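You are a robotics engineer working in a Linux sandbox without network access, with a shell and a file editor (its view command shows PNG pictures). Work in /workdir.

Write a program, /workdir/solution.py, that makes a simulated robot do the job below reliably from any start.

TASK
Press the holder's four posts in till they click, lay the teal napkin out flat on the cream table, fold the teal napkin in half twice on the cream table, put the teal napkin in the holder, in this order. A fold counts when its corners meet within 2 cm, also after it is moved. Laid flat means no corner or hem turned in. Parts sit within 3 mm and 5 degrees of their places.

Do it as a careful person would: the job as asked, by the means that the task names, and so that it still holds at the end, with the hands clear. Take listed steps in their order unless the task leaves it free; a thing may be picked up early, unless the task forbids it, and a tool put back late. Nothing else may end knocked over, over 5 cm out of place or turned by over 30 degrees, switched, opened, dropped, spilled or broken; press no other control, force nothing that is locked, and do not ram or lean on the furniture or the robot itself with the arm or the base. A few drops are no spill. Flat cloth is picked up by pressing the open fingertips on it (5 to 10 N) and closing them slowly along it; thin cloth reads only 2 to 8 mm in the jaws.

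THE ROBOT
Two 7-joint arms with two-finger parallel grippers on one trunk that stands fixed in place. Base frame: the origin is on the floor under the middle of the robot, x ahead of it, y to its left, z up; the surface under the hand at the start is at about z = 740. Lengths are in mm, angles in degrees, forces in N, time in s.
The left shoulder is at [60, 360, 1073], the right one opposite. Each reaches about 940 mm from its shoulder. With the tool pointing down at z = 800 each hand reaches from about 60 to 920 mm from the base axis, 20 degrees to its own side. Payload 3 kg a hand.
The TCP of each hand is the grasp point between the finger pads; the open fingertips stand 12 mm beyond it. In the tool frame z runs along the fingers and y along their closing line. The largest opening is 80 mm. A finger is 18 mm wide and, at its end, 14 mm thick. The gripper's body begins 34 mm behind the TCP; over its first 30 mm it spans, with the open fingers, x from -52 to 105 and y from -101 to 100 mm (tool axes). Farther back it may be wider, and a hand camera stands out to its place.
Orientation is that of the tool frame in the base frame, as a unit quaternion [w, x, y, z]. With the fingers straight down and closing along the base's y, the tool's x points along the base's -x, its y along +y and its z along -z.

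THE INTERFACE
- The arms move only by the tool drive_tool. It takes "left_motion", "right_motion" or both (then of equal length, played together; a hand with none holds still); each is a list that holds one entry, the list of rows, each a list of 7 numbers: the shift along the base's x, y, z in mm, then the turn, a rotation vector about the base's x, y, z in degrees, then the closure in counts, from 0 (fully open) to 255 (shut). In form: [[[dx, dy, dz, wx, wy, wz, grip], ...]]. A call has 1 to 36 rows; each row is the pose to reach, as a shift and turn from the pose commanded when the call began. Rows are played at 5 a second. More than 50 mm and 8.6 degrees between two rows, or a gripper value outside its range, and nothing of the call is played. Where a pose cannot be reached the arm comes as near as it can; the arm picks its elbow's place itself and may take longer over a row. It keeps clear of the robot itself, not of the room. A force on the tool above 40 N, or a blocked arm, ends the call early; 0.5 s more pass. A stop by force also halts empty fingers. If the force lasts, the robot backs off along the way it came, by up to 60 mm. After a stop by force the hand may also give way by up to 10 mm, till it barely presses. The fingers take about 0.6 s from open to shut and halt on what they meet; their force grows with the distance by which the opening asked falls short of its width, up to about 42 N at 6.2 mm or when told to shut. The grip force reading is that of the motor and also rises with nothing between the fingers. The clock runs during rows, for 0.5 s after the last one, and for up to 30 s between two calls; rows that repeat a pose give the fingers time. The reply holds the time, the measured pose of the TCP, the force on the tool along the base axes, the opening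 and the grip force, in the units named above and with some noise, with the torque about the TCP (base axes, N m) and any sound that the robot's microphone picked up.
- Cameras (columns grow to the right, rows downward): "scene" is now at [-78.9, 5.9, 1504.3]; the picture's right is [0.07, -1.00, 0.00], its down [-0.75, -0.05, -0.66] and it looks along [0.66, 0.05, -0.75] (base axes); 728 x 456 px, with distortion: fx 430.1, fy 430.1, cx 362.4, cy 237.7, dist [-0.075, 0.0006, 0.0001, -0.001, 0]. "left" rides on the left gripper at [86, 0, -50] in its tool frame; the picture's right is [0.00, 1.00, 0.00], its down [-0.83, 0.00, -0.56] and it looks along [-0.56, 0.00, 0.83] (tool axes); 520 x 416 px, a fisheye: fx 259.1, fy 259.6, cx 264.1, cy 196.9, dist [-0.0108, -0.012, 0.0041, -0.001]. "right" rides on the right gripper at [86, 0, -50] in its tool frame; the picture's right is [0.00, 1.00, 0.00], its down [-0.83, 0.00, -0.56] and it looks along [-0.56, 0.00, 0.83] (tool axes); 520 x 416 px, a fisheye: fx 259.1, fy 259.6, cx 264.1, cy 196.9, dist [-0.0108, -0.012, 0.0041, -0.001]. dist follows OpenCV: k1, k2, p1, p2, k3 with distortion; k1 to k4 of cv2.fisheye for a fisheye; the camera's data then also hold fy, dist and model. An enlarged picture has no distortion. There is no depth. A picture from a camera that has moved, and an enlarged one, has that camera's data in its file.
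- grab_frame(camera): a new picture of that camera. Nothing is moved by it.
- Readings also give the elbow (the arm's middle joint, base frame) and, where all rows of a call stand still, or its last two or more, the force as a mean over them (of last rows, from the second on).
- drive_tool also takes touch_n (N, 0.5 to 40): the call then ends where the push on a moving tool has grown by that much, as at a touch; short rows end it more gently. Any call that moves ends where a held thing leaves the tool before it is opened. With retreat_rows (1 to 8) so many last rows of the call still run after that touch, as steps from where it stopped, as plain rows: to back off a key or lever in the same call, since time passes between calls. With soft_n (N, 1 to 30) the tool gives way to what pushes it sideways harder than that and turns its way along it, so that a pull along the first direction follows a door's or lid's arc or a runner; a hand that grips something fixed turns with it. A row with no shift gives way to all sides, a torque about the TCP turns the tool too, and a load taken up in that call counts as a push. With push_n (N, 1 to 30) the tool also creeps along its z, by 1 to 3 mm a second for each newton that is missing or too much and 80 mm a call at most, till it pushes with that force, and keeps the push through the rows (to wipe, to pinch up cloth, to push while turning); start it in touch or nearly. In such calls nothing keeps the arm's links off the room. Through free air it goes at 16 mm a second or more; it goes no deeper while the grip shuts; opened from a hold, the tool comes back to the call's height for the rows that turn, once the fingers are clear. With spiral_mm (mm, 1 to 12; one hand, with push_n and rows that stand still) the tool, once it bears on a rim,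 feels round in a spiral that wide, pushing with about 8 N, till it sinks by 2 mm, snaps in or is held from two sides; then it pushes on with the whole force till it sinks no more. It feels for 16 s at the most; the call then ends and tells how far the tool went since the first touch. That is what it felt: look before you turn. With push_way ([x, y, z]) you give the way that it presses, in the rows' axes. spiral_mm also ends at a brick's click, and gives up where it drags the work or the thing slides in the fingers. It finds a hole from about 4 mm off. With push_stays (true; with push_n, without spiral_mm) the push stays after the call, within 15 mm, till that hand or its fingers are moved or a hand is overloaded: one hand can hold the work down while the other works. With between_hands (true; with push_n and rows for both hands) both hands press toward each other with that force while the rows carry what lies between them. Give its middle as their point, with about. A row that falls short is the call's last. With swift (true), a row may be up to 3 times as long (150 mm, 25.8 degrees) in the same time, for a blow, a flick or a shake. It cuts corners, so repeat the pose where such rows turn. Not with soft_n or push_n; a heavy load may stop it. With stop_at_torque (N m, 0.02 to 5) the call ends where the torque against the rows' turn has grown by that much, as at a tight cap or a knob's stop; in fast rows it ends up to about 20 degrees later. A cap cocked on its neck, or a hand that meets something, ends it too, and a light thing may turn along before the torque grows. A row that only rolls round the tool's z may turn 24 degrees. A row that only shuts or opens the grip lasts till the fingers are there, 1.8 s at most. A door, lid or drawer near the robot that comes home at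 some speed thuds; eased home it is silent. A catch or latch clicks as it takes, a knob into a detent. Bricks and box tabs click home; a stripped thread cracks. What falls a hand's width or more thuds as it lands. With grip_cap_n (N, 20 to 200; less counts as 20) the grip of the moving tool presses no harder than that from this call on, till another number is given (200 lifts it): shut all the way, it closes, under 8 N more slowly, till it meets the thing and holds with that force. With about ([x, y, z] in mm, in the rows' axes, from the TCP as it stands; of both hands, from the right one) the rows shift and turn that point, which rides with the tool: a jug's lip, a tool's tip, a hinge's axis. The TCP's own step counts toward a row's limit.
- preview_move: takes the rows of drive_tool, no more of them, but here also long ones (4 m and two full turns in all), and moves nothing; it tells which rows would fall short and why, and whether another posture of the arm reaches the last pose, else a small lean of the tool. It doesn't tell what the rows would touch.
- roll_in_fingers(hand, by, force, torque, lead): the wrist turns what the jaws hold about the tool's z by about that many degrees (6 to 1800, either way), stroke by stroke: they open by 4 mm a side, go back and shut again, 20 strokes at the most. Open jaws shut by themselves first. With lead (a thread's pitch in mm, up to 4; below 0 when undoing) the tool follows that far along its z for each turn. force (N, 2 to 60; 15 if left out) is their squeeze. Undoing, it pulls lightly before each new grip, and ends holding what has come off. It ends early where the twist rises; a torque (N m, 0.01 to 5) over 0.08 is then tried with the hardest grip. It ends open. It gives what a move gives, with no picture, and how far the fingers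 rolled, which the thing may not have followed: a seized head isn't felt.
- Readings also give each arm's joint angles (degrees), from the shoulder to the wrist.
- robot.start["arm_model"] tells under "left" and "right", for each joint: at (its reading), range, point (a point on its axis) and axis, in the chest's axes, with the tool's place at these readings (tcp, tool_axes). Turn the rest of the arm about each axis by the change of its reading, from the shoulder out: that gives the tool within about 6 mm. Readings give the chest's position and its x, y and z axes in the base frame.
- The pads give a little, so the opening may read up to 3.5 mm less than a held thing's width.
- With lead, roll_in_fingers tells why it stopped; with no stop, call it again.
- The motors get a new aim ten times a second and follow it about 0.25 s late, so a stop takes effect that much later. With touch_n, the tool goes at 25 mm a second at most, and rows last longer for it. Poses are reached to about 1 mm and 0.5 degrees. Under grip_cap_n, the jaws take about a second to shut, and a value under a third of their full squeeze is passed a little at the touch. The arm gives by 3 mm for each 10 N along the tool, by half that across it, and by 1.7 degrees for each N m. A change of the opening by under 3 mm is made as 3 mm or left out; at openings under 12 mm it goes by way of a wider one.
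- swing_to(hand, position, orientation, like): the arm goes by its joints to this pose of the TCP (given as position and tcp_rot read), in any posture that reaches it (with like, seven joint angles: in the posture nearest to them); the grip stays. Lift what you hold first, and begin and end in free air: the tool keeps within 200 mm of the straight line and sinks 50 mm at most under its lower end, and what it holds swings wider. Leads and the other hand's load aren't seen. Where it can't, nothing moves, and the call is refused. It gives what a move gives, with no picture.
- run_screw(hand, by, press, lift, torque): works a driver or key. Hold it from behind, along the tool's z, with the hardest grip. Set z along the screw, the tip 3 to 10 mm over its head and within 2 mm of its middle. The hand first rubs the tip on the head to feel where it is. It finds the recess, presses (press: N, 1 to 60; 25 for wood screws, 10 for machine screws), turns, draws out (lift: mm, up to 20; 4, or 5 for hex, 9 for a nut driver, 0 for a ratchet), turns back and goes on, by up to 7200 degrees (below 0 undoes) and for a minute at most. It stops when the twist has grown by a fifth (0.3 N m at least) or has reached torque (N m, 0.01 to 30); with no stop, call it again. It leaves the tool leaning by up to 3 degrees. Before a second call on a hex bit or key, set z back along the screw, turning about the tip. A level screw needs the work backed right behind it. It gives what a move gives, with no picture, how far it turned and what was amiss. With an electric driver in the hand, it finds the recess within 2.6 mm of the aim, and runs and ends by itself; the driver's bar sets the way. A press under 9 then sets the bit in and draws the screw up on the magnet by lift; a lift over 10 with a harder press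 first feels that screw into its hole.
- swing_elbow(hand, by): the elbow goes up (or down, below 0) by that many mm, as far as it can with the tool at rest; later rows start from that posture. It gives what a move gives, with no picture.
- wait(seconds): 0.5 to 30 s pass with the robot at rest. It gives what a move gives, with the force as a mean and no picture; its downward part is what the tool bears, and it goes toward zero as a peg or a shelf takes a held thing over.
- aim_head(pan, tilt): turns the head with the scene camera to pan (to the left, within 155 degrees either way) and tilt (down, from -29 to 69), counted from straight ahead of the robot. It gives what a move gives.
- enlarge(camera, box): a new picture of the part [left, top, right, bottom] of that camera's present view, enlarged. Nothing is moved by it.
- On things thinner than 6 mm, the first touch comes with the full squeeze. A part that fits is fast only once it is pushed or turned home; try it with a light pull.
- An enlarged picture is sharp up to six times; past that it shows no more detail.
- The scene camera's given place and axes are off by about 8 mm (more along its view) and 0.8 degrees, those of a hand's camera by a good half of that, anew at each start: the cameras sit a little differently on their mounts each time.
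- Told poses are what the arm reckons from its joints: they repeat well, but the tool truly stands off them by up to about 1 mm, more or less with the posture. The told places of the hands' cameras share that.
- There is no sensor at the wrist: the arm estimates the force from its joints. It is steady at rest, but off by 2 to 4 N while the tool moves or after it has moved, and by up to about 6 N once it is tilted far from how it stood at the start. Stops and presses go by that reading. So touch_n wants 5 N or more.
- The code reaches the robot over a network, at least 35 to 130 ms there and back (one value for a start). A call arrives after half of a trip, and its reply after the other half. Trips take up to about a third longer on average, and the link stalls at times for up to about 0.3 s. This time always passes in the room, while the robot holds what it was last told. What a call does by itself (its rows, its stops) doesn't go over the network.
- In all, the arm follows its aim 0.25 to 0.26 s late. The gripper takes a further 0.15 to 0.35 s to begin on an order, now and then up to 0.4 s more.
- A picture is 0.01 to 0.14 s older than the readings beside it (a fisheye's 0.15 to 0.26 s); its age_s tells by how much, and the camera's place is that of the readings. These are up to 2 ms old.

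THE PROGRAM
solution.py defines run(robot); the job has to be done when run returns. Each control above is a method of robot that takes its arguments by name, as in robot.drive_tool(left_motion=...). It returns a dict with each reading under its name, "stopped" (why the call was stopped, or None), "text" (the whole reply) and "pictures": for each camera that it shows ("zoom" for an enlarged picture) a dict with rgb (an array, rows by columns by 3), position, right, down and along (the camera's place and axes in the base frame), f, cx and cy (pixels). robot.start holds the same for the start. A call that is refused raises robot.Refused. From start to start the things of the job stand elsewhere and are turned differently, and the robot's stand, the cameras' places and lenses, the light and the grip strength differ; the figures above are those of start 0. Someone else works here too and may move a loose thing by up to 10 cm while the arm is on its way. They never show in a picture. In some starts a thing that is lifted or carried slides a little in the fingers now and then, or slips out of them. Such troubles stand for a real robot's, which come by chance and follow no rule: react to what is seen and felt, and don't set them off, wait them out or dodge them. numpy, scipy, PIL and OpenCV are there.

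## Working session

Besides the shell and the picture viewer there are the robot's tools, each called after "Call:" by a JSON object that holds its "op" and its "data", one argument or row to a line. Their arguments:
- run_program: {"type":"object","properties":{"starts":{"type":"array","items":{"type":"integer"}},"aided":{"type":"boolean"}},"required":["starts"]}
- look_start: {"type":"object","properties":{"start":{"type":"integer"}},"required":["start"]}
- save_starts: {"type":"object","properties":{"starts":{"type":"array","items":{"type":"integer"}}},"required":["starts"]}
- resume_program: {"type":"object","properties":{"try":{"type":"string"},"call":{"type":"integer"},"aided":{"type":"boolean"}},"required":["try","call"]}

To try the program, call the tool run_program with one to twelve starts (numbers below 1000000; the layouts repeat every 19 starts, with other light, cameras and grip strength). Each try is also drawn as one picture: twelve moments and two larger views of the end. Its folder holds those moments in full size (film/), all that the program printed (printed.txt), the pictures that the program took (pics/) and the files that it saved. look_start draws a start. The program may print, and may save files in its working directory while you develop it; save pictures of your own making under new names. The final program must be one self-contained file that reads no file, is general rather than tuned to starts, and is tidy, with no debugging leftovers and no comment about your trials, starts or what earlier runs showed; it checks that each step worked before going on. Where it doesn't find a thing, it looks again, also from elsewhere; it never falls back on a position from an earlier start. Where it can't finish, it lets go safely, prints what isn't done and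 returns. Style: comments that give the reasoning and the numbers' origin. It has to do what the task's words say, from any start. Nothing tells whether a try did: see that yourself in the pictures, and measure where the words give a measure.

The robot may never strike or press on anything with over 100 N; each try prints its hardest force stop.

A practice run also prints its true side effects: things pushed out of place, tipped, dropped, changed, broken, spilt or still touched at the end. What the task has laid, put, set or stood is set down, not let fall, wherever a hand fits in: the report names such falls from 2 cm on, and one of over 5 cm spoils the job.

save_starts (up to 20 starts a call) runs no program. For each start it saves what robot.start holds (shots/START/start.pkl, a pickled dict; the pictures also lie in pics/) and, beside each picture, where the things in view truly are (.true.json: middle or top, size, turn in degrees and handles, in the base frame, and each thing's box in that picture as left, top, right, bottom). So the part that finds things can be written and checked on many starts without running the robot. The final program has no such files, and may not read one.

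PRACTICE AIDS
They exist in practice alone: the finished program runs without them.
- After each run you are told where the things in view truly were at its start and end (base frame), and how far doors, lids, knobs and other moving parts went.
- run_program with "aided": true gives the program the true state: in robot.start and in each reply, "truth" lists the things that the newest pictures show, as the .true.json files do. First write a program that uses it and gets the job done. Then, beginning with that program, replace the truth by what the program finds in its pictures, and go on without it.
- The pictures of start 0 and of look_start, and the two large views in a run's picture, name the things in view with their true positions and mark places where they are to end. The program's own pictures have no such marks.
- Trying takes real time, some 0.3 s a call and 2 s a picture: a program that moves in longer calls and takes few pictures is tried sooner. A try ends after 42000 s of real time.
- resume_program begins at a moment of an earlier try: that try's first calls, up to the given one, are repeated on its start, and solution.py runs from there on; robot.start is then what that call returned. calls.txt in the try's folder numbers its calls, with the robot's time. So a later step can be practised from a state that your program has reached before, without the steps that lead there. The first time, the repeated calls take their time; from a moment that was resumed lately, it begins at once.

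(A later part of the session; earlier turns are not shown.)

```bash
cd /workdir; cat src/a_core.py
```

```text
import itertools
import math

import cv2
import numpy as np
from scipy import ndimage, optimize, spatial, stats
from scipy.spatial.transform import Rotation
import time, pickle, json  # DEV
np.set_printoptions(precision=1, suppress=True, linewidth=200)  # DEV
CAP = 1e9  # DEV
def log(*a): open("log.txt", "a").write(" ".join(str(x) for x in a) + "\n")  # DEV

# Lengths are in mm, angles in degrees, forces in N; places are in the base frame.

# ---- The robot, from its description ----
HANDS = ("left", "right")
OTHER = {"left": "right", "right": "left"}
SIDE = {"left": 1.0, "right": -1.0}
SHOULDER = {"left": np.array([60.0, 360.0, 1073.0]), "right": np.array([60.0, -360.0, 1073.0])}
DOWN = np.diag([-1.0, 1.0, -1.0])   # fingers down, hand camera toward the robot
UP = np.array([0.0, 0.0, 1.0])
FULL_OPEN = 80.0
EMPTY_JAWS = 0.9                    # shut on nothing, they read about 0.7
TIP = 12.0                          # the fingertips stand this far beyond the TCP
FINGER = (18.0, 14.0)               # a fingertip's width and thickness
WRIST_BACK, WRIST_OFF = 207.0, 88.0  # the wrist's middle from the TCP (arm model)
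UPPER_ARM, FOREARM = 327.0, 393.0   # (arm model)
ELBOW_MAX_Y = 388.0                 # the elbow bulges by 95 mm, and the wall on the left may stand at 515
ARM_MAX, ARM_MIN = 690.0, 245.0     # shoulder to wrist: 719 stretched, 225 folded, less a margin
ROLL_RANGE = {"left": (-195.0, 105.0), "right": (-105.0, 195.0)}  # last joint, less 14 degrees
MAX_ROWS = 36

TABLE_Z = 740.0


class Trouble(Exception):
    """A step has failed in a way that trying again does not mend."""


# ---- Geometry ----

def unit(v):
    v = np.asarray(v, float)
    return v / max(np.linalg.norm(v), 1e-9)


def heading(deg):
    """The level unit vector at that angle from the base's x."""
    return np.array([math.cos(math.radians(deg)), math.sin(math.radians(deg))])


def angle_of(v):
    return math.degrees(math.atan2(v[1], v[0]))


def wrap(deg, period=360.0):
    return (deg + period / 2) % period - period / 2


def left_of(v):
    return np.array([-v[1], v[0]])


def at(xy, z):
    return np.array([xy[0], xy[1], z], float)


def dist(a, b):
    return float(np.linalg.norm(np.asarray(a, float) - np.asarray(b, float)))


def placed(points, pose):
    """Points of a thing's own plane in the base frame; its pose is (x, y, angle)."""
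    u = heading(pose[2])
    return np.asarray(pose[:2]) + np.asarray(points, float) @ np.array([u, left_of(u)])


def own_places(points, pose):
    """The other way round: places of the base frame in a thing's own plane."""
    return placed(np.asarray(points)[..., :2] - pose[:2], (0, 0, -pose[2]))


def rectangle(length, width):
    return np.array([[-1, -1], [1, -1], [1, 1], [-1, 1]]) * [length / 2, width / 2]


class Pose:
    """A tool pose: the TCP, a yaw about the vertical and a lean.

    At yaw 0 the hand camera looks along +x and the jaws close along y. The
    lean is a level vector: the fingers point that way by its length in degrees.
    Blending these numbers never winds the wrist the long way round.
    """

    def __init__(self, p, yaw=0.0, lean=(0.0, 0.0)):
        self.p, self.yaw, self.lean = np.array(p, float), float(yaw), np.array(lean, float)

    @property
    def rot(self):
        swing, turn = (cv2.Rodrigues(np.radians(v))[0] for v in ([self.lean[1], -self.lean[0], 0], [0, 0, self.yaw]))
        return swing @ turn @ DOWN

    def moved(self, shift):
        return Pose(self.p + shift, self.yaw, self.lean)

    @property
    def tilt(self):
        return float(self.lean @ heading(self.yaw))

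    def at_height(self, z):
        return Pose(at(self.p, z), self.yaw, self.lean)

    def blend(self, other, t):
        return Pose(self.p + t * (other.p - self.p), self.yaw + t * (other.yaw - self.yaw),
                    self.lean + t * (other.lean - self.lean))
    def __repr__(self): return f"<{self.p} yaw {self.yaw:.0f} lean {self.lean}>"  # DEV


def tilted(p, yaw, tilt):
    """A pose tilted about the jaws' closing line, so both fingertips stay level; above 0 the camera dips."""
    return Pose(p, yaw, tilt * heading(yaw))


def dip(tilt):
    """How far under the TCP a tilted finger's lowest edge lies."""
    return TIP * math.cos(math.radians(tilt)) + FINGER[0] / 2 * math.sin(math.radians(abs(tilt)))


def bearing(hand, p):
    """The direction from that hand's shoulder to a place."""
    return angle_of(np.asarray(p)[:2] - SHOULDER[hand][:2])


def wrist_of(hand, pose):
    z = pose.rot[:, 2]
    flange = pose.p - WRIST_BACK * z
    # The wrist's middle lies beside the tool's axis, toward the forearm, which comes from above.
    back = SHOULDER[hand] + 150.0 * UP - flange
    return flange + WRIST_OFF * unit(back - (back @ z) * z)


def elbow_of(hand, wrist):
    """The elbow stands in the arm's upright plane; a hand drawn in sends it back and outward."""
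    arm = wrist - SHOULDER[hand]
    length = np.linalg.norm(arm)
    rise = math.asin(arm[2] / length) + math.acos((UPPER_ARM ** 2 + length ** 2 - FOREARM ** 2) / (2 * UPPER_ARM * length))
    return SHOULDER[hand] + UPPER_ARM * at(math.cos(rise) * unit(arm[:2]), math.sin(rise))


def reaches(hand, pose, spare=0.0):
    """Whether the arm gets there with its last joint in range and its elbow off the wall on the left."""
    wrist, (low, high) = wrist_of(hand, pose), ROLL_RANGE[hand]
    if not (ARM_MIN + spare <= dist(wrist, SHOULDER[hand]) <= ARM_MAX - spare and low <= pose.yaw - bearing(hand, pose.p) <= high):
        return False
    # With the hand high and drawn in, the arm also swivels its elbow outward, by up to 50 mm.
    return hand == "right" or (elbow_of(hand, wrist)[1] < max(ELBOW_MAX_Y, wrist[1])
                               and dist(pose.p[:2], SHOULDER[hand][:2]) > np.interp(pose.p[2], (880, 900, 1000), (0, 300, 360)))


def wrist_bend(hand, pose):
    """The angle between forearm and fingers at a pose within reach."""
    wrist = wrist_of(hand, pose)
    return math.degrees(math.acos(unit(wrist - elbow_of(hand, wrist)) @ pose.rot[:, 2]))


# ---- Cameras ----

class View:
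    """A picture with its camera's place, corrected by a mount error (turn, shift in its axes)."""

    def __init__(self, picture, error=np.zeros(6)):
        self.picture, self.rgb = picture, picture["rgb"]
        told = np.array([picture["right"], picture["down"], picture["along"]], float).T
        told = Rotation.from_matrix(told).as_matrix()
        self.axes = told @ Rotation.from_rotvec(error[:3], degrees=True).as_matrix()
        self.eye = np.asarray(picture["position"], float) + told @ error[3:]
        self.focal = np.array([picture["f"], picture.get("fy", picture["f"])])
        self.middle = np.array([picture["cx"], picture["cy"]])
        self.size = np.array(self.rgb.shape[1::-1])

    def project(self, points):
        """The pixels of points (any shape ending in 3)."""
        c = (np.asarray(points, float) - self.eye) @ self.axes
        k, model = self.picture.get("dist"), self.picture.get("model")
        if model == "fisheye":
            r = np.maximum(np.hypot(c[..., 0], c[..., 1]), 1e-9)
            t = np.arctan2(r, c[..., 2])
            bent = t * (1 + k[0] * t ** 2 + k[1] * t ** 4 + k[2] * t ** 6 + k[3] * t ** 8)
            xy = c[..., :2] * (np.where(t < 1.5, bent, 9.0) / r)[..., None]
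        else:
            xy = c[..., :2] / np.maximum(c[..., 2:], 1.0)
            if model == "radial":
                x, y = np.clip(xy[..., 0], -1.5, 1.5), np.clip(xy[..., 1], -1.5, 1.5)
                r2 = x * x + y * y
                gain = 1 + k[0] * r2 + k[1] * r2 ** 2 + k[4] * r2 ** 3
                xy = np.stack([x * gain + 2 * k[2] * x * y + k[3] * (r2 + 2 * x * x),
                               y * gain + k[2] * (r2 + 2 * y * y) + 2 * k[3] * x * y], -1)
        return xy * self.focal + self.middle

    def rays(self, pixels):
        """Unit directions in the base frame through pixels (n by 2)."""
        xy = (np.asarray(pixels, float).reshape(-1, 1, 2) - self.middle) / self.focal
        k, model = self.picture.get("dist"), self.picture.get("model")
        if model == "fisheye":
            xy = cv2.fisheye.undistortPoints(xy, np.eye(3), np.asarray(k, float))
        elif model == "radial":
            xy = cv2.undistortPoints(xy, np.eye(3), np.asarray(k, float))
        d = np.c_[xy.reshape(-1, 2), np.ones(len(xy))] @ self.axes.T
        return d / np.linalg.norm(d, axis=1, keepdims=True)

    def on_level(self, pixels, z):
        """Where the rays through pixels meet the level plane at height z (n by 2)."""
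        d = self.rays(pixels)
        return (self.eye + d * ((z - self.eye[2]) / np.minimum(d[:, 2], -1e-3))[:, None])[:, :2]

    def sample(self, points, image=None):
        """The picture's values at points (rows by columns by 3); 0 outside the picture."""
        uv = self.project(points).astype(np.float32)
        return cv2.remap(self.rgb if image is None else image, uv[..., 0], uv[..., 1], cv2.INTER_LINEAR)


class Chart:
    """A level map seen from above, with x up and y to the left, `step` mm to a cell."""

    def __init__(self, centre, half, step):
        self.step = step
        self.origin = np.asarray(centre[:2], float) + half
        self.shape = tuple(np.round(np.ones(2) * 2 * half / step).astype(int) + 1)

    def places(self, cells):
        return self.origin - np.asarray(cells, float)[..., ::-1] * self.step

    def cells(self, places):
        """(column, row) of places."""
        return ((self.origin - np.asarray(places, float)[..., :2]) / self.step)[..., ::-1]

    def grid(self, z):
        rows, cols = np.indices(self.shape)
        return np.dstack([self.places(np.dstack([cols, rows])), np.full(self.shape, float(z))])

    def mask(self, polygon):
        out = np.zeros(self.shape, np.uint8)
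        cv2.fillPoly(out, [np.round(self.cells(polygon) * 16).astype(np.int32)], 1, shift=4)
        return out > 0


# ---- The robot's calls ----

class Rig:
    """Keeps the latest readings and turns poses into rows."""

    def __init__(self, robot):
        self.robot = robot
        self.now = dict(robot.start)
        self.opening = {h: self.width(h) if self.width(h) > 16 else 0.0 for h in HANDS}
        self.mount = {c: np.zeros(6) for c in ("scene",) + HANDS}
        self.clicks = 0

    def note(self, reply):
        self.now.update(reply)
        self.clicks += "snap" in str(reply.get("heard"))
        if reply.get("heard"): log("      heard", reply["heard"], self.now["time_s"])  # DEV
        if self.now["left_elbow"][1] > 410: log("      ELBOW", self.now["left_elbow"], self.pose("left"), self.now["left_joint angles"])  # DEV
        if self.now["time_s"] > CAP: raise SystemError("cap")  # DEV
        return reply

    def width(self, hand):
        return self.now[hand + "_width"]

    def force(self, hand):
        return np.array(self.now[hand + "_wrist_force"], float)

    def rot(self, hand):
        w, x, y, z = self.now[hand + "_tcp_rot"]
        return Rotation.from_quat([x, y, z, w]).as_matrix()

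    def pose(self, hand):
        rot, p = self.rot(hand), self.now[hand + "_position"]
        z = rot[:, 2]
        lean = unit(z[:2]) * math.degrees(math.acos(np.clip(-z[2], -1, 1)))
        yaw = angle_of((Pose(p, 0.0, lean).rot @ DOWN).T @ -rot[:, 0])
        middle = bearing(hand, p) + np.mean(ROLL_RANGE[hand])
        return Pose(p, middle + wrap(yaw - middle), lean)

    @staticmethod
    def rows(start, steps):
        """The rows for [(pose, opening), ...] from a start; their turns run on past half a turn."""
        rows, last = [], np.zeros(3)
        for pose, opening in steps:
            turn = Rotation.from_matrix(pose.rot @ start.rot.T).as_rotvec(degrees=True)
            last = min(turn, turn - 360 * unit(turn), key=lambda option: dist(option, last))
            rows.append([*map(float, pose.p - start.p), *map(float, last),
                         int(np.clip(round(255 * (1 - opening / FULL_OPEN)), 0, 255))])
        return rows

    def can_follow(self, way):
        """Whether the robot's own preview finds a list of {hand: pose} within reach and clear of itself."""
        motions = {hand + "_motion": [self.rows(self.pose(hand), [(poses[hand], 0) for poses in way])]
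                   for hand in way[0]}
        try:
            text = self.robot.preview_move(**motions)["text"]
        except self.robot.Refused:
            log("      preview refused")  # DEV
            return False
        if "fall short" in text: log("      preview", text.replace("\n", " | ")[:200])  # DEV
        return "fall short" not in text

    def play(self, steps, **options):
        """Plays {hand: [(pose, opening), ...]}; a stop ends it."""
        starts = {hand: self.pose(hand) for hand in steps}
        for first in range(0, len(next(iter(steps.values()))), MAX_ROWS):
            motions = {}
            for hand in steps:
                part = steps[hand][first:first + MAX_ROWS]
                motions[hand + "_motion"] = [self.rows(starts[hand], part)]
                starts[hand], self.opening[hand] = part[-1]
            reply = self.note(self.robot.drive_tool(**motions, **options))
            if reply["stopped"]:
                log("      stop:", reply["stopped"][:110], {h: self.pose(h) for h in steps})  # DEV
                break
        return reply

    def follow(self, ways, speed=200.0, opening=None, rest=0, **options):
        """Takes the hands through {hand: [poses]} together, starting and ending gently."""
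        ways = {h: [self.pose(h)] + list(w) for h, w in ways.items()}
        legs = len(next(iter(ways.values()))) - 1
        # Each leg's length in rows: five rows a second, at most 45 mm and 7.5 degrees a row.
        spans = [max(max(dist(w[i].p, w[i + 1].p) / min(speed / 5, 45.0),
                         math.hypot(w[i + 1].yaw - w[i].yaw, dist(w[i].lean, w[i + 1].lean)) / 7.0, 1e-3)
                     for w in ways.values()) for i in range(legs)]
        marks = np.r_[0.0, np.cumsum(spans)]
        count = math.ceil(marks[-1]) + (1 if marks[-1] > 1.5 else 0)
        steps = np.ones(count)
        steps[[0, -1]] = 0.5
        times = np.interp(np.cumsum(steps) / steps.sum() * marks[-1], marks, np.arange(legs + 1))
        rows = {}
        for hand, way in ways.items():
            gap = self.opening[hand] if opening is None else opening
            poses = [way[min(int(t), legs - 1)].blend(way[min(int(t), legs - 1) + 1], t - min(int(t), legs - 1))
                     for t in times]
            rows[hand] = [(pose, gap) for pose in poses + poses[-1:] * rest]
        return self.play(rows, **options)

    def go(self, goals, **options):
        return self.follow({h: [pose] for h, pose in goals.items()}, **options)

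    def set_jaws(self, hands, opening, rows=1, rest=2, **options):
        """Takes the jaws to that opening in so many rows, with the hands at rest."""
        return self.play({h: [(self.pose(h), w) for w in [*np.linspace(self.opening[h], opening, rows + 1)[1:]] + [opening] * rest]
                          for h in hands}, **options)

    def swing(self, hand, pose, joints):
        """Goes to a pose by the joints, to the posture nearest to those angles; by rows if that is refused."""
        x, y, z, w = map(float, Rotation.from_matrix(pose.rot).as_quat())
        try:
            self.note(self.robot.swing_to(hand=hand, position=pose.p.tolist(), orientation=[w, x, y, z],
                                          like=[float(angle) for angle in joints]))
        except self.robot.Refused:
            log("      swing refused")  # DEV
            self.go({hand: pose})

    def wait(self, seconds):
        return self.note(self.robot.wait(seconds=seconds))

    def look(self, camera):
        picture = self.note(self.robot.grab_frame(camera=camera))["pictures"][camera]
        return View(picture, self.mount[camera])

    def enlarge(self, view, points, camera="scene"):
        """The part of a camera's present view that holds these points, enlarged."""
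        pixels = view.project(points)
        box = np.r_[np.maximum(pixels.min(0), 0), np.minimum(pixels.max(0), view.size - 1)]
        reply = self.note(self.robot.enlarge(camera=camera, box=[int(v) for v in box]))
        return View(reply["pictures"]["zoom"], self.mount[camera])
# DEV<


def devtruth(rig, name):
    t = rig.now.get("truth") or []
    t = t["things"] if isinstance(t, dict) else t
    return [(x.get("centre"), x.get("tilt"), x.get("yaw")) if "own_corners" not in x else (np.array(x["own_corners"]).astype(int).tolist(), x["lies_open"], x["top_z"]) for x in t if x["name"] == name]
# DEV>
```

```bash
cd /workdir; cat src/c_room.py
```

```text
# ---- The work place ----

PARK = {"left": Pose([430.0, 380.0, 1250.0]), "right": Pose([430.0, -330.0, 1250.0])}  # out of the head's view
PARK_JOINTS = (0, -33, 0, 124, 0, 89, 0)
HEAD_AIMS = ((8, 44), (20, 52), (-8, 52), (8, 36))     # the first takes in the whole table
TRAVEL_Z = 890.0    # a carried post's foot then clears the other posts and the crumpled napkin (about 830)
POST_JAWS = 32.0    # leaves 9 mm a side round a post
HOLDER_GRIP_Z = 792.0   # the TCP at a seated post: the hand's body is then 13 mm over the others
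# The hand's body with its camera, and the wrist above it (tool axes), from the robot's description.
HAND_BODY = np.array([[x, y, z] for x, y in ((-40, -101), (-52, 0), (-40, 101), (40, 101), (110, 25), (110, -25), (40, -101))
                      for z in (-34, -100)] + [[-55, 0, -200], [55, 0, -200], [0, 55, -200], [0, -55, -200]], float)
HAND_BOXES = [((-40, -101, -100), (40, 101, -34)), ((-52, -30, -100), (110, 30, -34))]    # the same as two boxes


class Room:
    """What is known of the table and the rigid things on it, and safe ways round them."""

    def __init__(self, robot):
        self.rig = Rig(robot)
        self.cream = {}
        self.table = self.holder = self.block = None
        self.seated = set()     # the holder's holes that have their posts
        self.in_block = []      # the block's seats that may hold a post
        self.lane = 0.0         # the y along which the napkin is worked
        self.home = None        # where the holder stood before it was slid anywhere

    # -- moving --

    def wall_gap(self, pose):
        """How far the hand stays inside the table's edges at the walls, and 5 mm off the counter; or well above its rim."""
        body = pose.p + HAND_BODY @ pose.rot.T
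        own, spare = own_places(body, self.table), np.interp(body[:, 2] - COUNTER_Z, (15, 40), (-5, 60))
        return min(*(np.array(TABLE_SIZE) / 2 - own.max(0)), TABLE_SIZE[1] / 2 + COUNTER_GAP + min(own[:, 1] + spare))

    def leeway(self, pose, jaws):
        """How far hand and fingers stay from the standing posts and from the holder's and the block's rims.

        These all rise from the table, so where a pose is clear, the way straight down to it is clear too.
        """
        posts = [*placed(HOLES, self.holder)[list(self.seated)], *placed(SEATS, self.block)[list(set(self.in_block))]]
        balls = [(*post, z, BALL_RADIUS) for post in posts
                 for z in np.linspace(HOLDER_Z, POST_FOOT_Z + POST_LENGTH - BALL_RADIUS, 7)]
        # The rims count from 4 mm under their tops, so that fingers may stand on those.
        boxes = placed(rectangle(HOLDER_SIDE, HOLDER_SIDE), self.holder), placed(rectangle(*BLOCK_SIZE), self.block)
        rims = np.vstack([np.linspace(box, np.roll(box, 1, 0), 30).reshape(-1, 2) for box in boxes])
        balls = np.vstack(balls + [np.c_[rims, np.tile([HOLDER_Z - 4, 0.0], (len(rims), 1))]])
        own = (balls[:, :3] - pose.p) @ pose.rot
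        span = np.array([FINGER[0] / 2, jaws / 2 + FINGER[1] + 1])
        return min(np.min(np.linalg.norm(own - np.clip(own, low, high), axis=1) - balls[:, 3])
                   for low, high in HAND_BOXES + [(at(-span, -34), at(span, TIP))])

    def clear(self, hand, pose, jaws):
        """Whether a hand may stand there: within reach, its body off walls and table, and 3 mm off the rigid things."""
        return (reaches(hand, pose) and self.wall_gap(pose) > 0 and min(pose.p[2] + HAND_BODY @ pose.rot[2]) > TABLE_Z + 12
                and (pose.p[2] > TRAVEL_Z or self.leeway(pose, jaws) > 3))

    def pose_at(self, hand, p, prefer=None, turns=range(-180, 181, 5), tilts=(0,), spare=0.0):
        """A pose at p that reach and walls allow, turned and tilted as little as may be; or None."""
        def gap(pose):      # the hand may have to come down from there
            return self.wall_gap(pose.at_height(TABLE_Z))

        prefer = bearing(hand, p) if prefer is None else prefer
        for tilt in tilts:
            poses = [tilted(p, prefer + turn, tilt) for turn in turns]
            poses = [pose for pose in poses if reaches(hand, pose, spare) and gap(pose) > -10]
            if poses:
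                return min(poses, key=lambda pose: abs(pose.yaw - prefer) - 4 * min(gap(pose), 10))
        return None

    def travel(self, hand, goal, height=TRAVEL_Z, **options):
        """Up, across and down to a pose. False if the hand was stopped or fell short."""
        start = self.rig.pose(hand)
        way = [goal]
        if goal.p[2] < height:
            way.insert(0, goal.at_height(height))
        if start.p[2] < height - 3:
            way.insert(0, start.at_height(height))
        if dist(start.p[:2], goal.p[:2]) < 25 and abs(start.yaw - goal.yaw) < 10:
            way = [goal]
        reply = self.rig.follow({hand: way}, **options)
        self.mind_elbow(hand)
        return not reply["stopped"] and dist(self.rig.pose(hand).p, goal.p) < 8

    def mind_elbow(self, hand):
        """Untwists the left arm when its elbow, some 70 mm thick, strays toward the wall."""
        if hand == "left" and self.rig.now["left_elbow"][1] > self.table[1] + TABLE_SIZE[1] / 2 - 115:
            self.untwist(0.0)

    def untwist(self, inward):
        """Swivels the left elbow to so many degrees inward of its arm's upright plane."""
        pose, joints = self.rig.pose("left"), list(self.rig.now["left_joint angles"])
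        joints[0], joints[2] = -bearing("left", pose.p) - inward, inward
        j = self.rig.now["left_joint angles"][2]  # DEV
        self.rig.swing("left", pose, joints)
        log("      untwist", j, self.rig.now["left_joint angles"][2])  # DEV

    def park(self, hands=HANDS):
        """Takes the hands out of the head's view; by the joints, which also resets the elbows."""
        away = {h: self.rig.pose(h) for h in hands if dist(self.rig.pose(h).p, PARK[h].p) > 10}
        # Such a swing may sink by 50 mm.
        low = {h: pose.at_height(TRAVEL_Z + 55) for h, pose in away.items() if pose.p[2] < TRAVEL_Z + 50}
        if low:
            self.rig.go(low)
        for hand in away:
            self.rig.swing(hand, PARK[hand], PARK_JOINTS)

    def let_go(self):
        """Lowers what the hands hold till it touches, opens the jaws and takes the hands clear."""
        holding = [hand for hand in HANDS if self.rig.opening[hand] == 0 and self.rig.width(hand) > EMPTY_JAWS]
        for hands in filter(None, [holding] + [[hand] for hand in holding]):
            self.rig.go({hand: self.rig.pose(hand).at_height(TABLE_Z + TIP + 8) for hand in hands}, speed=40, touch_n=8)
        for hand in holding:
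            self.rig.set_jaws([hand], POST_JAWS, rows=3)
        self.park()

    def settle(self, hand, goal):
        """Takes out the millimetre or two by which a long move ends off its goal."""
        for _ in range(3):
            if dist(self.rig.pose(hand).p, goal.p) > 0.5:
                self.rig.go({hand: goal}, rest=1)

    # -- looking --

    def look_from(self, aim):
        """The head's view with that pan and tilt."""
        if dist(self.rig.now["head pan, tilt"], aim) > 1:
            self.rig.note(self.rig.robot.aim_head(pan=aim[0], tilt=aim[1]))
        return self.look("scene")

    def look_closely(self, outline):
        """An enlarged view from the head of that outline on the table."""
        return self.rig.enlarge(self.look("scene"), [at(p, TABLE_Z) for p in outline])

    def look(self, camera):
        view = self.rig.look(camera)
        if camera not in self.cream:
            # Before the table is found: the part ahead of the robot that any table it works at covers.
            area = (placed(rectangle(450, 750), (675, 75, 0)) if self.table is None
                    else placed(rectangle(*TABLE_SIZE), self.table))
            self.cream[camera] = cream_of(view, area)
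        return view

    def find_things(self):
        """Table, holder and block from the head's camera, turning the head if one is missing."""
        for aim in HEAD_AIMS:
            view, cream = self.look_from(aim), self.cream["scene"]
            table = find_table(view, cream)
            holder = None if table is None else find_holder(view, cream, table)
            block = None if holder is None else find_block(view, cream, table, holder)
            if block is not None:
                self.table, self.holder, self.block = table, holder, block
                return view
        raise Trouble("the table, the holder or the posts' block was not found")

    def survey(self):
        """Finds the things, and the cameras' mount errors from the holder's holes seen from several sides."""
        self.park()
        scene = self.find_things()
        sightings = []

        def sight(camera, view):
            holder = find_holder(view, self.cream[camera], self.table)
            if holder is not None:
                holder[2] = self.holder[2] + wrap(holder[2] - self.holder[2], 90)
                if dist(holder[:2], self.holder[:2]) < 60:
                    sightings.extend((camera, view.picture, k, view.project(at(place, HOLDER_Z)))
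                                     for k, place in holes_in(view, holder).items())

        sight("scene", self.rig.enlarge(scene, [at(p, HOLDER_Z) for p in placed(rectangle(400, 400), self.holder)]))
        for hand in HANDS:
            away = heading(bearing(hand, self.holder))
            short = max(0.0, dist(self.holder[:2], SHOULDER[hand][:2]) - 720)
            spot = self.holder[:2] - away * short
            spot[1] = max(spot[1], self.table[1] - TABLE_SIZE[1] / 2 + 150)
            for turn, z in ((40, 950), (-35, 1000), (-115, 1000)):
                self.travel(hand, Pose(at(spot, z), angle_of(away) + turn * SIDE[hand], away * min(short / 8, 15)), rest=1)
                sight(hand, self.look(hand))
            self.park([hand])
        if min(sum(s[0] == camera for s in sightings) for camera in self.rig.mount) < 3:
            return False
        mounts, holder = fit_mounts(sightings, self.holder)
        self.rig.mount.update(mounts)
        self.find_things()
        if dist(holder[:2], self.holder[:2]) < 8:
            self.holder = holder
        return True

    def refind_holder(self, post=None):
        """The holder's pose anew from the head. Its holes keep their numbers, or go by a post's (number, place)."""
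        self.park()
        for aim in HEAD_AIMS:
            holder = find_holder(self.look_from(aim), self.cream["scene"], self.table)
            if holder is not None:
                angle = self.holder[2]
                if post and min(dist(hole, post[1]) for hole in placed(HOLES, holder)) < 15:
                    angle += wrap(angle_of(post[1] - holder[:2]) - angle_of(HOLES[post[0]]) - angle)
                self.holder = np.r_[holder[:2], angle + wrap(holder[2] - angle, 90)]
                return
        raise Trouble("the holder is no longer to be seen")

    def refind_block(self):
        """The block's pose anew from the head, unless the closer look before still agrees with that."""
        self.park()
        block = find_block(self.look_from(HEAD_AIMS[0]), self.cream["scene"], self.table, self.holder)
        if block is not None and dist(block[:2], self.block[:2]) > 18:
            self.block = np.r_[block[:2], self.block[2] + wrap(block[2] - self.block[2], 180)]

    def grip_post(self, hand, pose, foot_z):
        """Shuts the jaws on the upright post near that pose, after a last look; False if it isn't there."""
        self.travel(hand, pose.at_height(foot_z + POST_LENGTH + 47), opening=POST_JAWS, rest=1)
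        place, score = find_upright_post(self.look(hand), self.cream[hand], pose.p, foot_z, 16.0)
        if score < POST_SEEN:
            return False
        pose = Pose(at(place, pose.p[2]), pose.yaw, pose.lean)
        above = pose.at_height(foot_z + POST_LENGTH + TIP + 6)
        self.rig.go({hand: above})
        self.settle(hand, above)
        self.rig.go({hand: pose}, touch_n=8)
        if self.rig.pose(hand).p[2] < above.p[2] - 15:     # past the post's top, so it is between the fingers
            self.settle(hand, pose)
            self.rig.set_jaws([hand], 0.0, rows=2)
        log("  grip", hand, pose, "w", self.rig.width(hand), "t", self.rig.now["time_s"])  # DEV
        if not self.holds_post(hand):
            self.let_go_post(hand)
        return self.holds_post(hand)

    def holds_post(self, hand):
        return abs(self.rig.width(hand) - 2 * POST_RADIUS) < 3.0

    def let_go_post(self, hand):
        self.rig.set_jaws([hand], POST_JAWS, rows=3)
        self.rig.go({hand: self.rig.pose(hand).at_height(TRAVEL_Z)}, speed=150)

    def holder_at(self, goal, near, square):
        return dist(self.holder[:2], goal[:2]) < near and abs(self.holder[2] - goal[2]) < square

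    def slide_holder(self, goal, near=10.0, square=5.0):
        """Slides the holder by a seated post to within `near` mm and `square` degrees of a pose."""
        self.refind_holder()
        for _ in range(6 if len(self.seated) > 1 else 2):     # by one post it can hardly be turned
            self.home = self.holder if self.home is None else self.home
            log("  slide: holder", self.holder, "goal", goal, devtruth(self.rig, "napkin holder"), "t", self.rig.now["time_s"])  # DEV
            if self.holder_at(goal, near, square):
                return True
            move = next(filter(None, (self.holder_move(hand, self.holder + part * (goal - self.holder))
                                      for part in (1.0, 0.5) for hand in HANDS[::-1])), None)
            if move is None:
                return False
            (hand, k, start, end), post = move, None
            if self.grip_post(hand, start, POST_FOOT_Z):
                self.rig.go({hand: end}, speed=60)
                log("    slid", start, end, self.rig.force(hand), self.rig.now[hand + "_ft_torque"])  # DEV
                post = (k, self.rig.pose(hand).p[:2]) if self.holds_post(hand) else None
                self.let_go_post(hand)
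            self.refind_holder(post)
        return False

    def holder_move(self, hand, goal):
        """(hand, a post's number, pose at that post, pose at its goal), or None.

        A round post turns in the jaws under about 0.25 N m, so the one is taken about which the
        table's friction has the least moment: in line with the shift, or off it to suit the turn.
        """
        shift, turn = goal[:2] - self.holder[:2], goal[2] - self.holder[2]
        spin = 103.0 ** 2 * math.radians(turn)      # friction acts 103 mm from such a square's middle on average

        def moment(k):
            arms = [placed(HOLES[k], pose) - pose[:2] for pose in (self.holder, goal)]
            return max(abs(spin - left_of(arm) @ shift) for arm in arms)

        for k in sorted(self.seated, key=moment):
            here, there = (at(placed(HOLES[k], pose), HOLDER_GRIP_Z) for pose in (self.holder, goal))
            for swing in sorted(range(-100, 101, 10), key=abs):
                yaw = bearing(hand, here) + swing - turn / 2
                ends = Pose(here, yaw), Pose(there, yaw + turn)
                if all(reaches(hand, pose, 5.0) and self.wall_gap(pose) > 5 for pose in ends):
                    return (hand, k, *ends)
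        return None

    def sight_block(self):
        """Takes the block's exact pose from close by, True if it could; if it has been moved, the head finds it again."""
        for _ in range(3):
            spot = at(self.block, 915.0)
            spot[1] = min(spot[1], self.table[1] + TABLE_SIZE[1] / 2 - 115)
            spot[:2] = within_reach("left", spot, 750.0)
            along = wrap(self.block[2], 180)
            pose = self.pose_at("left", spot, along, tilts=(0, -15))
            if pose is not None and self.travel("left", pose, rest=1):
                view, cream = self.look("left"), self.cream["left"]
                # Its last place is tried first, since the hand's shadow by the wall looks like beech.
                rough = refine_block(view, cream, self.block, 0.55)
                rough = find_block(view, cream, self.table, self.holder, 0.35) if rough is None else rough
                if rough is not None:
                    rough[2] = self.block[2] + wrap(rough[2] - self.block[2], 180)
                    exact = refine_block(view, cream, rough, 0.3)
                    near = dist(rough[:2], self.block[:2]) < 40
                    self.block = rough if exact is None else exact
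                    if exact is not None and near:
                        return True
                    continue
            self.refind_block()
        return False

    def level_at(self, p):
        """The height of what lies under a place: the holder's top or the table's."""
        outline = placed(rectangle(HOLDER_SIDE, HOLDER_SIDE), self.holder).astype(np.float32)
        return HOLDER_Z if cv2.pointPolygonTest(outline, (float(p[0]), float(p[1])), False) > 0 else TABLE_Z

    def bare_table(self):
        """A chart, and its cells of table that bear neither the block nor the napkin."""
        chart, view = Chart(self.table, np.array([360.0, 510.0]), 5.0), self.look("scene")
        teal = view.sample(chart.grid(TABLE_Z + 1), tints(view, self.cream["scene"]))[..., 0] < -0.15
        return chart, (chart.mask(placed(rectangle(*TABLE_SIZE), self.table)) & ~(teal & seen(view, chart.grid(TABLE_Z)))
                       & ~chart.mask(placed(rectangle(*BLOCK_SIZE), self.block)))

    def open_spot(self, radius):
        """A place that both hands reach, with bare table for up to that radius round it."""
        chart, bare = self.bare_table()
        bare &= ~chart.mask(placed(rectangle(HOLDER_SIDE, HOLDER_SIDE), self.holder))
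        space, places = ndimage.distance_transform_edt(bare) * chart.step, chart.grid(0)[..., :2]
        for hand in HANDS:
            span = np.linalg.norm(places - SHOULDER[hand][:2], axis=-1)
            space[(span > 740) | (span < 430)] = 0
        score = np.minimum(space, radius) - 0.02 * np.linalg.norm(places - self.holder[:2], axis=-1)
        return places[np.unravel_index(score.argmax(), score.shape)]


def within_reach(hand, p, radius):
    """The level place nearest to p that lies within that radius of the hand's shoulder."""
    out = np.asarray(p[:2]) - SHOULDER[hand][:2]
    return SHOULDER[hand][:2] + unit(out) * min(np.linalg.norm(out), radius)
```

```bash
cd /workdir; cat src/d_posts.py | cut -c1-200 | head -260
```

```text
# ---- Step 1: the posts ----

POST_HOLD = 41.0    # the TCP above a held post's foot: the post's top stays 6 mm under the palm
STRAIGHT_DOWN = [0.0, 0.0, -1.0]
SIGHT = 45.0        # with a held post's foot so high over a hole, the camera sees the hole past it
PECK = 4.0          # aiming so far under a rim presses on it with 13 N, as the arm gives 3 mm for 10 N
ENTERED = 3.2       # a foot that sinks so far is past the bevel of 2 mm; the catch is 10 mm down
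# A hole takes a foot within 1 mm. Places to try, along and across the hand; a post can only swivel along it.
PECKS = ((-1.5, 0), (1.5, 0), (0, 1.3), (0, -1.3), (-3, 0), (3, 0))
LOOSE_SEEN = 0.5    # where no post is known to be: true ones score from 0.6, edges of other things under 0.5


class Posts:
    """Takes the posts from their block and presses them into the holder."""

    def __init__(self, room):
        self.room, self.rig = room, room.rig
        room.in_block = [0, 1, 2, 3] * 2    # each seat is tried twice
        self.loose = False                  # whether a post is out of the block and in no hand
        self.stood = None                   # where that post was stood, if it was
        self.searches = 0                   # how often it has been sought in vain
        self.fumbles = 0                    # how often a lying post has not been got hold of
        self.uncovered = 0                  # how often the napkin has been moved away for the present post
        self.chance = np.random.default_rng(0)
        self.clicks = 0                     # the clicks heard before the present post
        self.offset = None                  # the TCP from a hole as seen, with the held post in it (hand's axes)

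    def pose_over(self, hand, place, z, tilt=0.0, spare=0.0):
        """The pose that has a held post's foot at that place and height, or None."""
        return self.room.pose_at(hand, at(place, z + POST_HOLD), tilts=(tilt,), spare=spare)

    def lift(self, hand):
        self.rig.go({hand: self.rig.pose(hand).moved(22 * UP)}, speed=50)
        self.rig.go({hand: self.rig.pose(hand).at_height(TRAVEL_Z)})

    def crosswise(self, hand, pose):
        """That pose turned a quarter round the vertical, or None if the hand has no room for it."""
        return self.room.pose_at(hand, pose.p, pose.yaw, (90, -90), (pose.tilt,))

    def regrip_crosswise(self, hand, pose):
        """Lets go of the standing post and shuts on it from a quarter turn away, which centres it both ways."""
        pose = self.crosswise(hand, pose) or pose
        self.rig.set_jaws([hand], POST_JAWS, rows=3)
        self.rig.go({hand: pose}, speed=60, rest=1)
        self.room.settle(hand, pose)
        self.rig.set_jaws([hand], 0.0, rows=3)

    def sight_hole(self, hand, pose):
        """Where the hand's camera puts the hole under that pose, or None."""
        self.room.travel(hand, pose.at_height(HOLDER_Z + POST_HOLD + SIGHT), rest=2)
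        return find_hole(self.room.look(hand), pose.p[:2], 14.0)

    def doubt_seats(self):
        """Has the seats that were thought to be empty tried once more."""
        self.room.in_block += [k for k in range(4) if k not in self.room.in_block]

    def take_from_block(self):
        """Takes the farthest post with the left hand, which may tilt for those close to its shoulder."""
        if not self.room.in_block:      # one has been knocked out of it
            self.loose = True
            return None
        while not self.room.sight_block():
            if not self.uncover():
                raise Trouble("the posts' block could not be made out")
        places = placed(SEATS, self.room.block)
        seat = max(self.room.in_block, key=lambda k: dist(places[k], SHOULDER["left"][:2]))
        # Within 55 degrees of crosswise, the fingers pass between the neighbours.
        pose = self.room.pose_at("left", at(places[seat], POST_FOOT_Z + POST_HOLD), wrap(self.room.block[2], 180),
                                 range(-55, 56, 5), (0, -10, -20, -30))
        if pose is None:
            raise Trouble("a post in the block is out of reach")
        self.room.in_block.remove(seat)
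        if not self.room.grip_post("left", pose, POST_FOOT_Z):
            if self.uncover(placed(SEATS, self.room.block), 40.0):
                self.doubt_seats()
            return None
        self.room.in_block = [k for k in self.room.in_block if k != seat]
        # The seat is a hole at the holder's height, and this is where the hand stands with the post in it.
        # Measuring that takes out both the camera's error and the post's place in the jaws.
        pose = self.rig.pose("left")
        self.rig.go({"left": pose.moved(22 * UP)}, speed=50)
        hole = self.sight_hole("left", pose)
        self.offset = None if hole is None else placed(pose.p[:2] - hole, (0, 0, -pose.yaw))
        log("  seat offset", self.offset)  # DEV
        if not self.room.holds_post("left") and find_upright_post(
                self.room.look("left"), self.room.cream["left"], pose.p, POST_FOOT_Z, 4.0)[1] > POST_SEEN:
            self.room.in_block.append(seat)     # it has slid back into its seat
            return None
        return "left"

    def take_upright(self, place, foot_z, hole):
        """Takes a post that stands free, if it can with a hand that reaches the hole."""
        for hand in sorted(HANDS, key=lambda h: not self.reached_by(h, hole)):
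            pose = self.room.pose_at(hand, at(place, foot_z + POST_HOLD + 1), tilts=(0, 15, -20))
            if pose is not None:
                self.room.park([OTHER[hand]])
                if not self.room.grip_post(hand, pose, foot_z):
                    return None
                if foot_z == self.room.level_at(place):
                    self.regrip_crosswise(hand, self.rig.pose(hand))
                self.lift(hand)
                return hand
        return None

    def lying_grips(self, post, level, offsets, turns, tilts, jaws):
        """(hand, pose) of the clear grips on a lying post, the plainest first.

        Offsets are along and across the post, turns count from its direction; some chance varies a second try.
        """
        grips = []
        for hand, offset, turn, tilt in itertools.product(HANDS, offsets, turns, tilts):
            place = at(placed(offset, post), level + dip(tilt) + 1.5)
            middle = bearing(hand, place) + np.mean(ROLL_RANGE[hand])
            pose = tilted(place, middle + wrap(post[2] + turn - middle), tilt)
            if self.room.clear(hand, pose, jaws) and reaches(hand, pose.at_height(TRAVEL_Z)):
                cost = abs(wrap(turn, 90)) + abs(tilt) + 0.5 * np.linalg.norm(offset) - min(self.room.leeway(pose, jaws), 10)
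                grips.append((cost + 10 * self.fumbles * self.chance.random(), hand, pose))
        return [grip[1:] for grip in sorted(grips, key=lambda grip: grip[0])]

    def grip_lying(self, hand, pose, jaws, width):
        """Comes straight down to that pose and shuts the jaws; True if they then read that width."""
        self.room.park([OTHER[hand]])
        self.room.travel(hand, pose.at_height(TRAVEL_Z + 30), opening=jaws)
        self.room.settle(hand, pose.at_height(TRAVEL_Z + 30))
        self.rig.go({hand: pose.at_height(HOLDER_Z + 85)}, speed=60)     # the fingers are still over any post
        self.room.settle(hand, pose.at_height(HOLDER_Z + 85))
        self.rig.go({hand: pose}, touch_n=8)
        if self.rig.pose(hand).p[2] < pose.p[2] + 4:
            self.rig.set_jaws([hand], 0.0, rows=3)
        log("  lying grip", hand, pose, self.rig.pose(hand), self.rig.width(hand))  # DEV
        if abs(self.rig.width(hand) - width) < 4.0:
            return True
        self.fumbles += 1
        self.rig.set_jaws([hand], jaws, rows=3)
        self.rig.go({hand: self.rig.pose(hand).at_height(TRAVEL_Z)}, speed=150)
        return False

    def free_lying(self, post, level):
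        """Lays a post that lies hemmed in on open table, or else slides the holder away from it."""
        room, tilts = self.room, (0, 12, 18, -15, -28, -40)
        spot, along = room.open_spot(90.0), [(shift, 0) for shift in (0, -12, 12, -22, 22, -29, 29)]
        askew = [turn for turn in range(-180, 180, 6) if 30 < abs(wrap(turn, 180)) < 75]
        # Across it anywhere; where it lies along a rim, from end to end; or askew, which turns it square to the jaws.
        for offsets, turns, jaws, width in ((along, (0, 25, -25, 180, 155, -155), POST_JAWS, 2 * POST_RADIUS),
                                            ([(0, 0), (0, 5.5), (0, -5.5)], (90, -90, 82, -82, 98, -98), FULL_OPEN, POST_LENGTH),
                                            (along, askew, 66.0, 2 * POST_RADIUS)):
            for hand, pose in self.lying_grips(post, level, offsets, turns, tilts, jaws):
                down = room.pose_at(hand, at(spot, pose.p[2] - level + TABLE_Z + 1), pose.yaw, tilts=(pose.tilt,))
                if down is None:
                    continue
                if self.grip_lying(hand, pose, jaws, width):
                    self.lift(hand)
                    room.travel(hand, down.moved(30 * UP))
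                    self.rig.go({hand: down}, touch_n=7)
                    self.rig.set_jaws([hand], jaws, rows=6)
                    self.rig.go({hand: self.rig.pose(hand).at_height(TRAVEL_Z)}, speed=100)
                return
        self.fumbles += 1
        if level == TABLE_Z and np.abs(own_places(post, room.holder)).max() > HOLDER_SIDE / 2 + 90:
            raise Trouble("a post has rolled to where no hand gets at it")
        if room.seated and level == TABLE_Z:
            room.slide_holder(room.holder + at(60 * unit(room.holder[:2] - post[:2]), 0), 20, 20)

    def take_lying(self, post, level):
        """One hand takes a lying post by its foot and offers the ball to the other, which is returned."""
        # The ball must point away from the camera, where the hand's body is short.
        grips = self.lying_grips(post, level, [(12.0 - POST_LENGTH / 2, 0.0)], range(-30, 31, 10), (0, 12, -15, -28), POST_JAWS)
        if not grips or self.fumbles % 3 == 2:
            self.fumbles += bool(grips)
            return self.free_lying(post, level)
        giver, pose = grips[0]
        taker = OTHER[giver]
        if not self.grip_lying(giver, pose, POST_JAWS, 2 * POST_RADIUS):
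            return None
        self.lift(giver)
        # Each hand leans by 45 degrees, and their jaws cross, so that the second pair sets the post straight.
        toward = np.array([0.0, -SIDE[giver]])
        offer = tilted(at((self.room.table[0] - 100, 0.0), 930.0), angle_of(toward), pose.tilt + 45)
        if not self.room.travel(giver, Pose(offer.p, offer.yaw, pose.tilt * toward)):
            return giver
        self.rig.go({giver: offer}, rest=1)
        self.room.settle(giver, offer)
        along, under = unit(at(toward, 1)), unit(at(toward, -1))
        take = Pose(offer.p + (pose.p[2] - level - POST_RADIUS) * under + (POST_HOLD + 5 - 12) * along, 0.0, -45 * toward)
        self.rig.go({taker: take.moved(90 * along)}, opening=POST_JAWS)
        self.room.settle(taker, take.moved(90 * along))
        self.rig.go({taker: take}, speed=60, rest=1)
        self.room.settle(taker, take)
        self.rig.set_jaws([taker], 0.0, rows=3)
        log("  handover", offer, take, self.rig.pose(taker), self.rig.width(giver), self.rig.width(taker), self.rig.force(taker))  # DEV
        holder = taker if self.room.holds_post(taker) else giver
        self.rig.set_jaws([OTHER[holder]], POST_JAWS)
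        self.rig.go({giver: offer.moved(-70 * along), taker: take.moved(70 * along)})
        self.rig.go({h: Pose(self.rig.pose(h).p + [0, 80 * SIDE[h], 0], self.rig.pose(h).yaw) for h in HANDS})
        self.room.park([OTHER[holder]])
        return holder

    def views_of_table(self):
        """The head's view, and then the hands' views behind what hides things from it."""
        table = self.room.table
        self.room.park()
        yield "scene", self.room.look_closely(placed(rectangle(*TABLE_SIZE), table))
        for hand in HANDS:
            for spot in ((120, 300), (120, 60), (-150, 250)):
                self.room.park([OTHER[hand]])
                place = within_reach(hand, placed(spot * np.array([1, SIDE[hand]]), table), 720.0)
                pose = self.room.pose_at(hand, at(place, 1000.0), tilts=(0, -20))
                if pose is not None and self.room.travel(hand, pose, rest=1):
                    yield hand, self.room.look(hand)

    def examine(self, view, bar):
        """A close look at a patch of beech: (score, lying or not, pose or place, height of what bears it), or None."""
        room = self.room
        # Seen from its side, a lying post shows which end is the ball, and an upright one shows as such.
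        hand = min(HANDS, key=lambda h: abs(dist(bar[:2], SHOULDER[h][:2]) - 550))
        side = bearing(hand, bar) + wrap(bar[2] + 90 - bearing(hand, bar), 180)
        inner = np.array(TABLE_SIZE) / 2 - 70
        spot = placed(np.clip(own_places(bar, room.table), -inner, inner), room.table)
        pose = room.pose_at(hand, at(within_reach(hand, spot, 760.0), HOLDER_Z + 120), side, tilts=(0, -20))
        room.park([OTHER[hand]])
        if pose is None or not room.travel(hand, pose, rest=1):
            return None
        close, cream, holes, fits = room.look(hand), room.cream[hand], placed(HOLES, room.holder), []
        for level in (TABLE_Z, HOLDER_Z):
            middle = view.on_level(view.project(at(bar, TABLE_Z + 12)), level + POST_RADIUS)[0]
            post, score = find_lying_post(close, cream, np.r_[middle, bar[2]], level)
            if room.level_at(post) == level:
                fits.append((score, True, post, level))
            for z in (level,) if level == TABLE_Z else (level, level - 10):     # on the holder or in a hole
                place, score = find_upright_post(close, cream, middle + 25 * unit(view.eye[:2] - middle), z, 24.0)
                nearest = min(range(4), key=lambda k: dist(place, holes[k]))
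                if dist(place, holes[nearest]) < 25 and nearest in room.seated:
                    continue
                shaft = close.sample(at(place, z) + np.arange(20.0, 55.0)[None, :, None] * UP, tints(close, cream))
                log("   upright", place, round(score, 2), round(float(np.median(yellowness(shaft))), 2))  # DEV
                if (room.level_at(place) == level and (dist(place, holes[nearest]) < 5) == (z < level)
                        and np.median(yellowness(shaft)) > 0.0):     # the grain of the holder may look like a post
                    fits.append((score, False, place, z))
        log("  examine", bar, fits, devtruth(self.rig, "beech post"))  # DEV
        return max(fits, key=lambda fit: fit[0], default=None)

    def seek(self):
        """The post that is neither in the block nor in the holder, as `examine` gives it; or None."""
        room = self.room
        stake = [at(p, z) for p in rectangle(16, 16) for z in (HOLDER_Z, POST_FOOT_Z + POST_LENGTH + 2)]
        known = [stake + at(placed(HOLES[k], room.holder), 0) for k in room.seated]
        known += [stake + at(placed(SEATS[k], room.block), 0) for k in set(room.in_block)]
        known += [np.array([at(p, z) for p in placed(rectangle(*BLOCK_SIZE), room.block) for z in (TABLE_Z, BLOCK_Z)])]
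        for camera, view in self.views_of_table():
            for _ in range(2):
                bar = find_beech_bar(view, room.cream[camera], room.table, known)
                if bar is None:
                    break
                if self.uncover([bar[:2]], 0.0):
                    return self.seek()
                found = self.examine(view, bar)
                if found and found[0] > LOOSE_SEEN:
                    return found
                known.append(np.array([at(p, TABLE_Z + 12) for p in placed(rectangle(60, 12), bar)]))
        return self.seek() if self.uncover() else None
```

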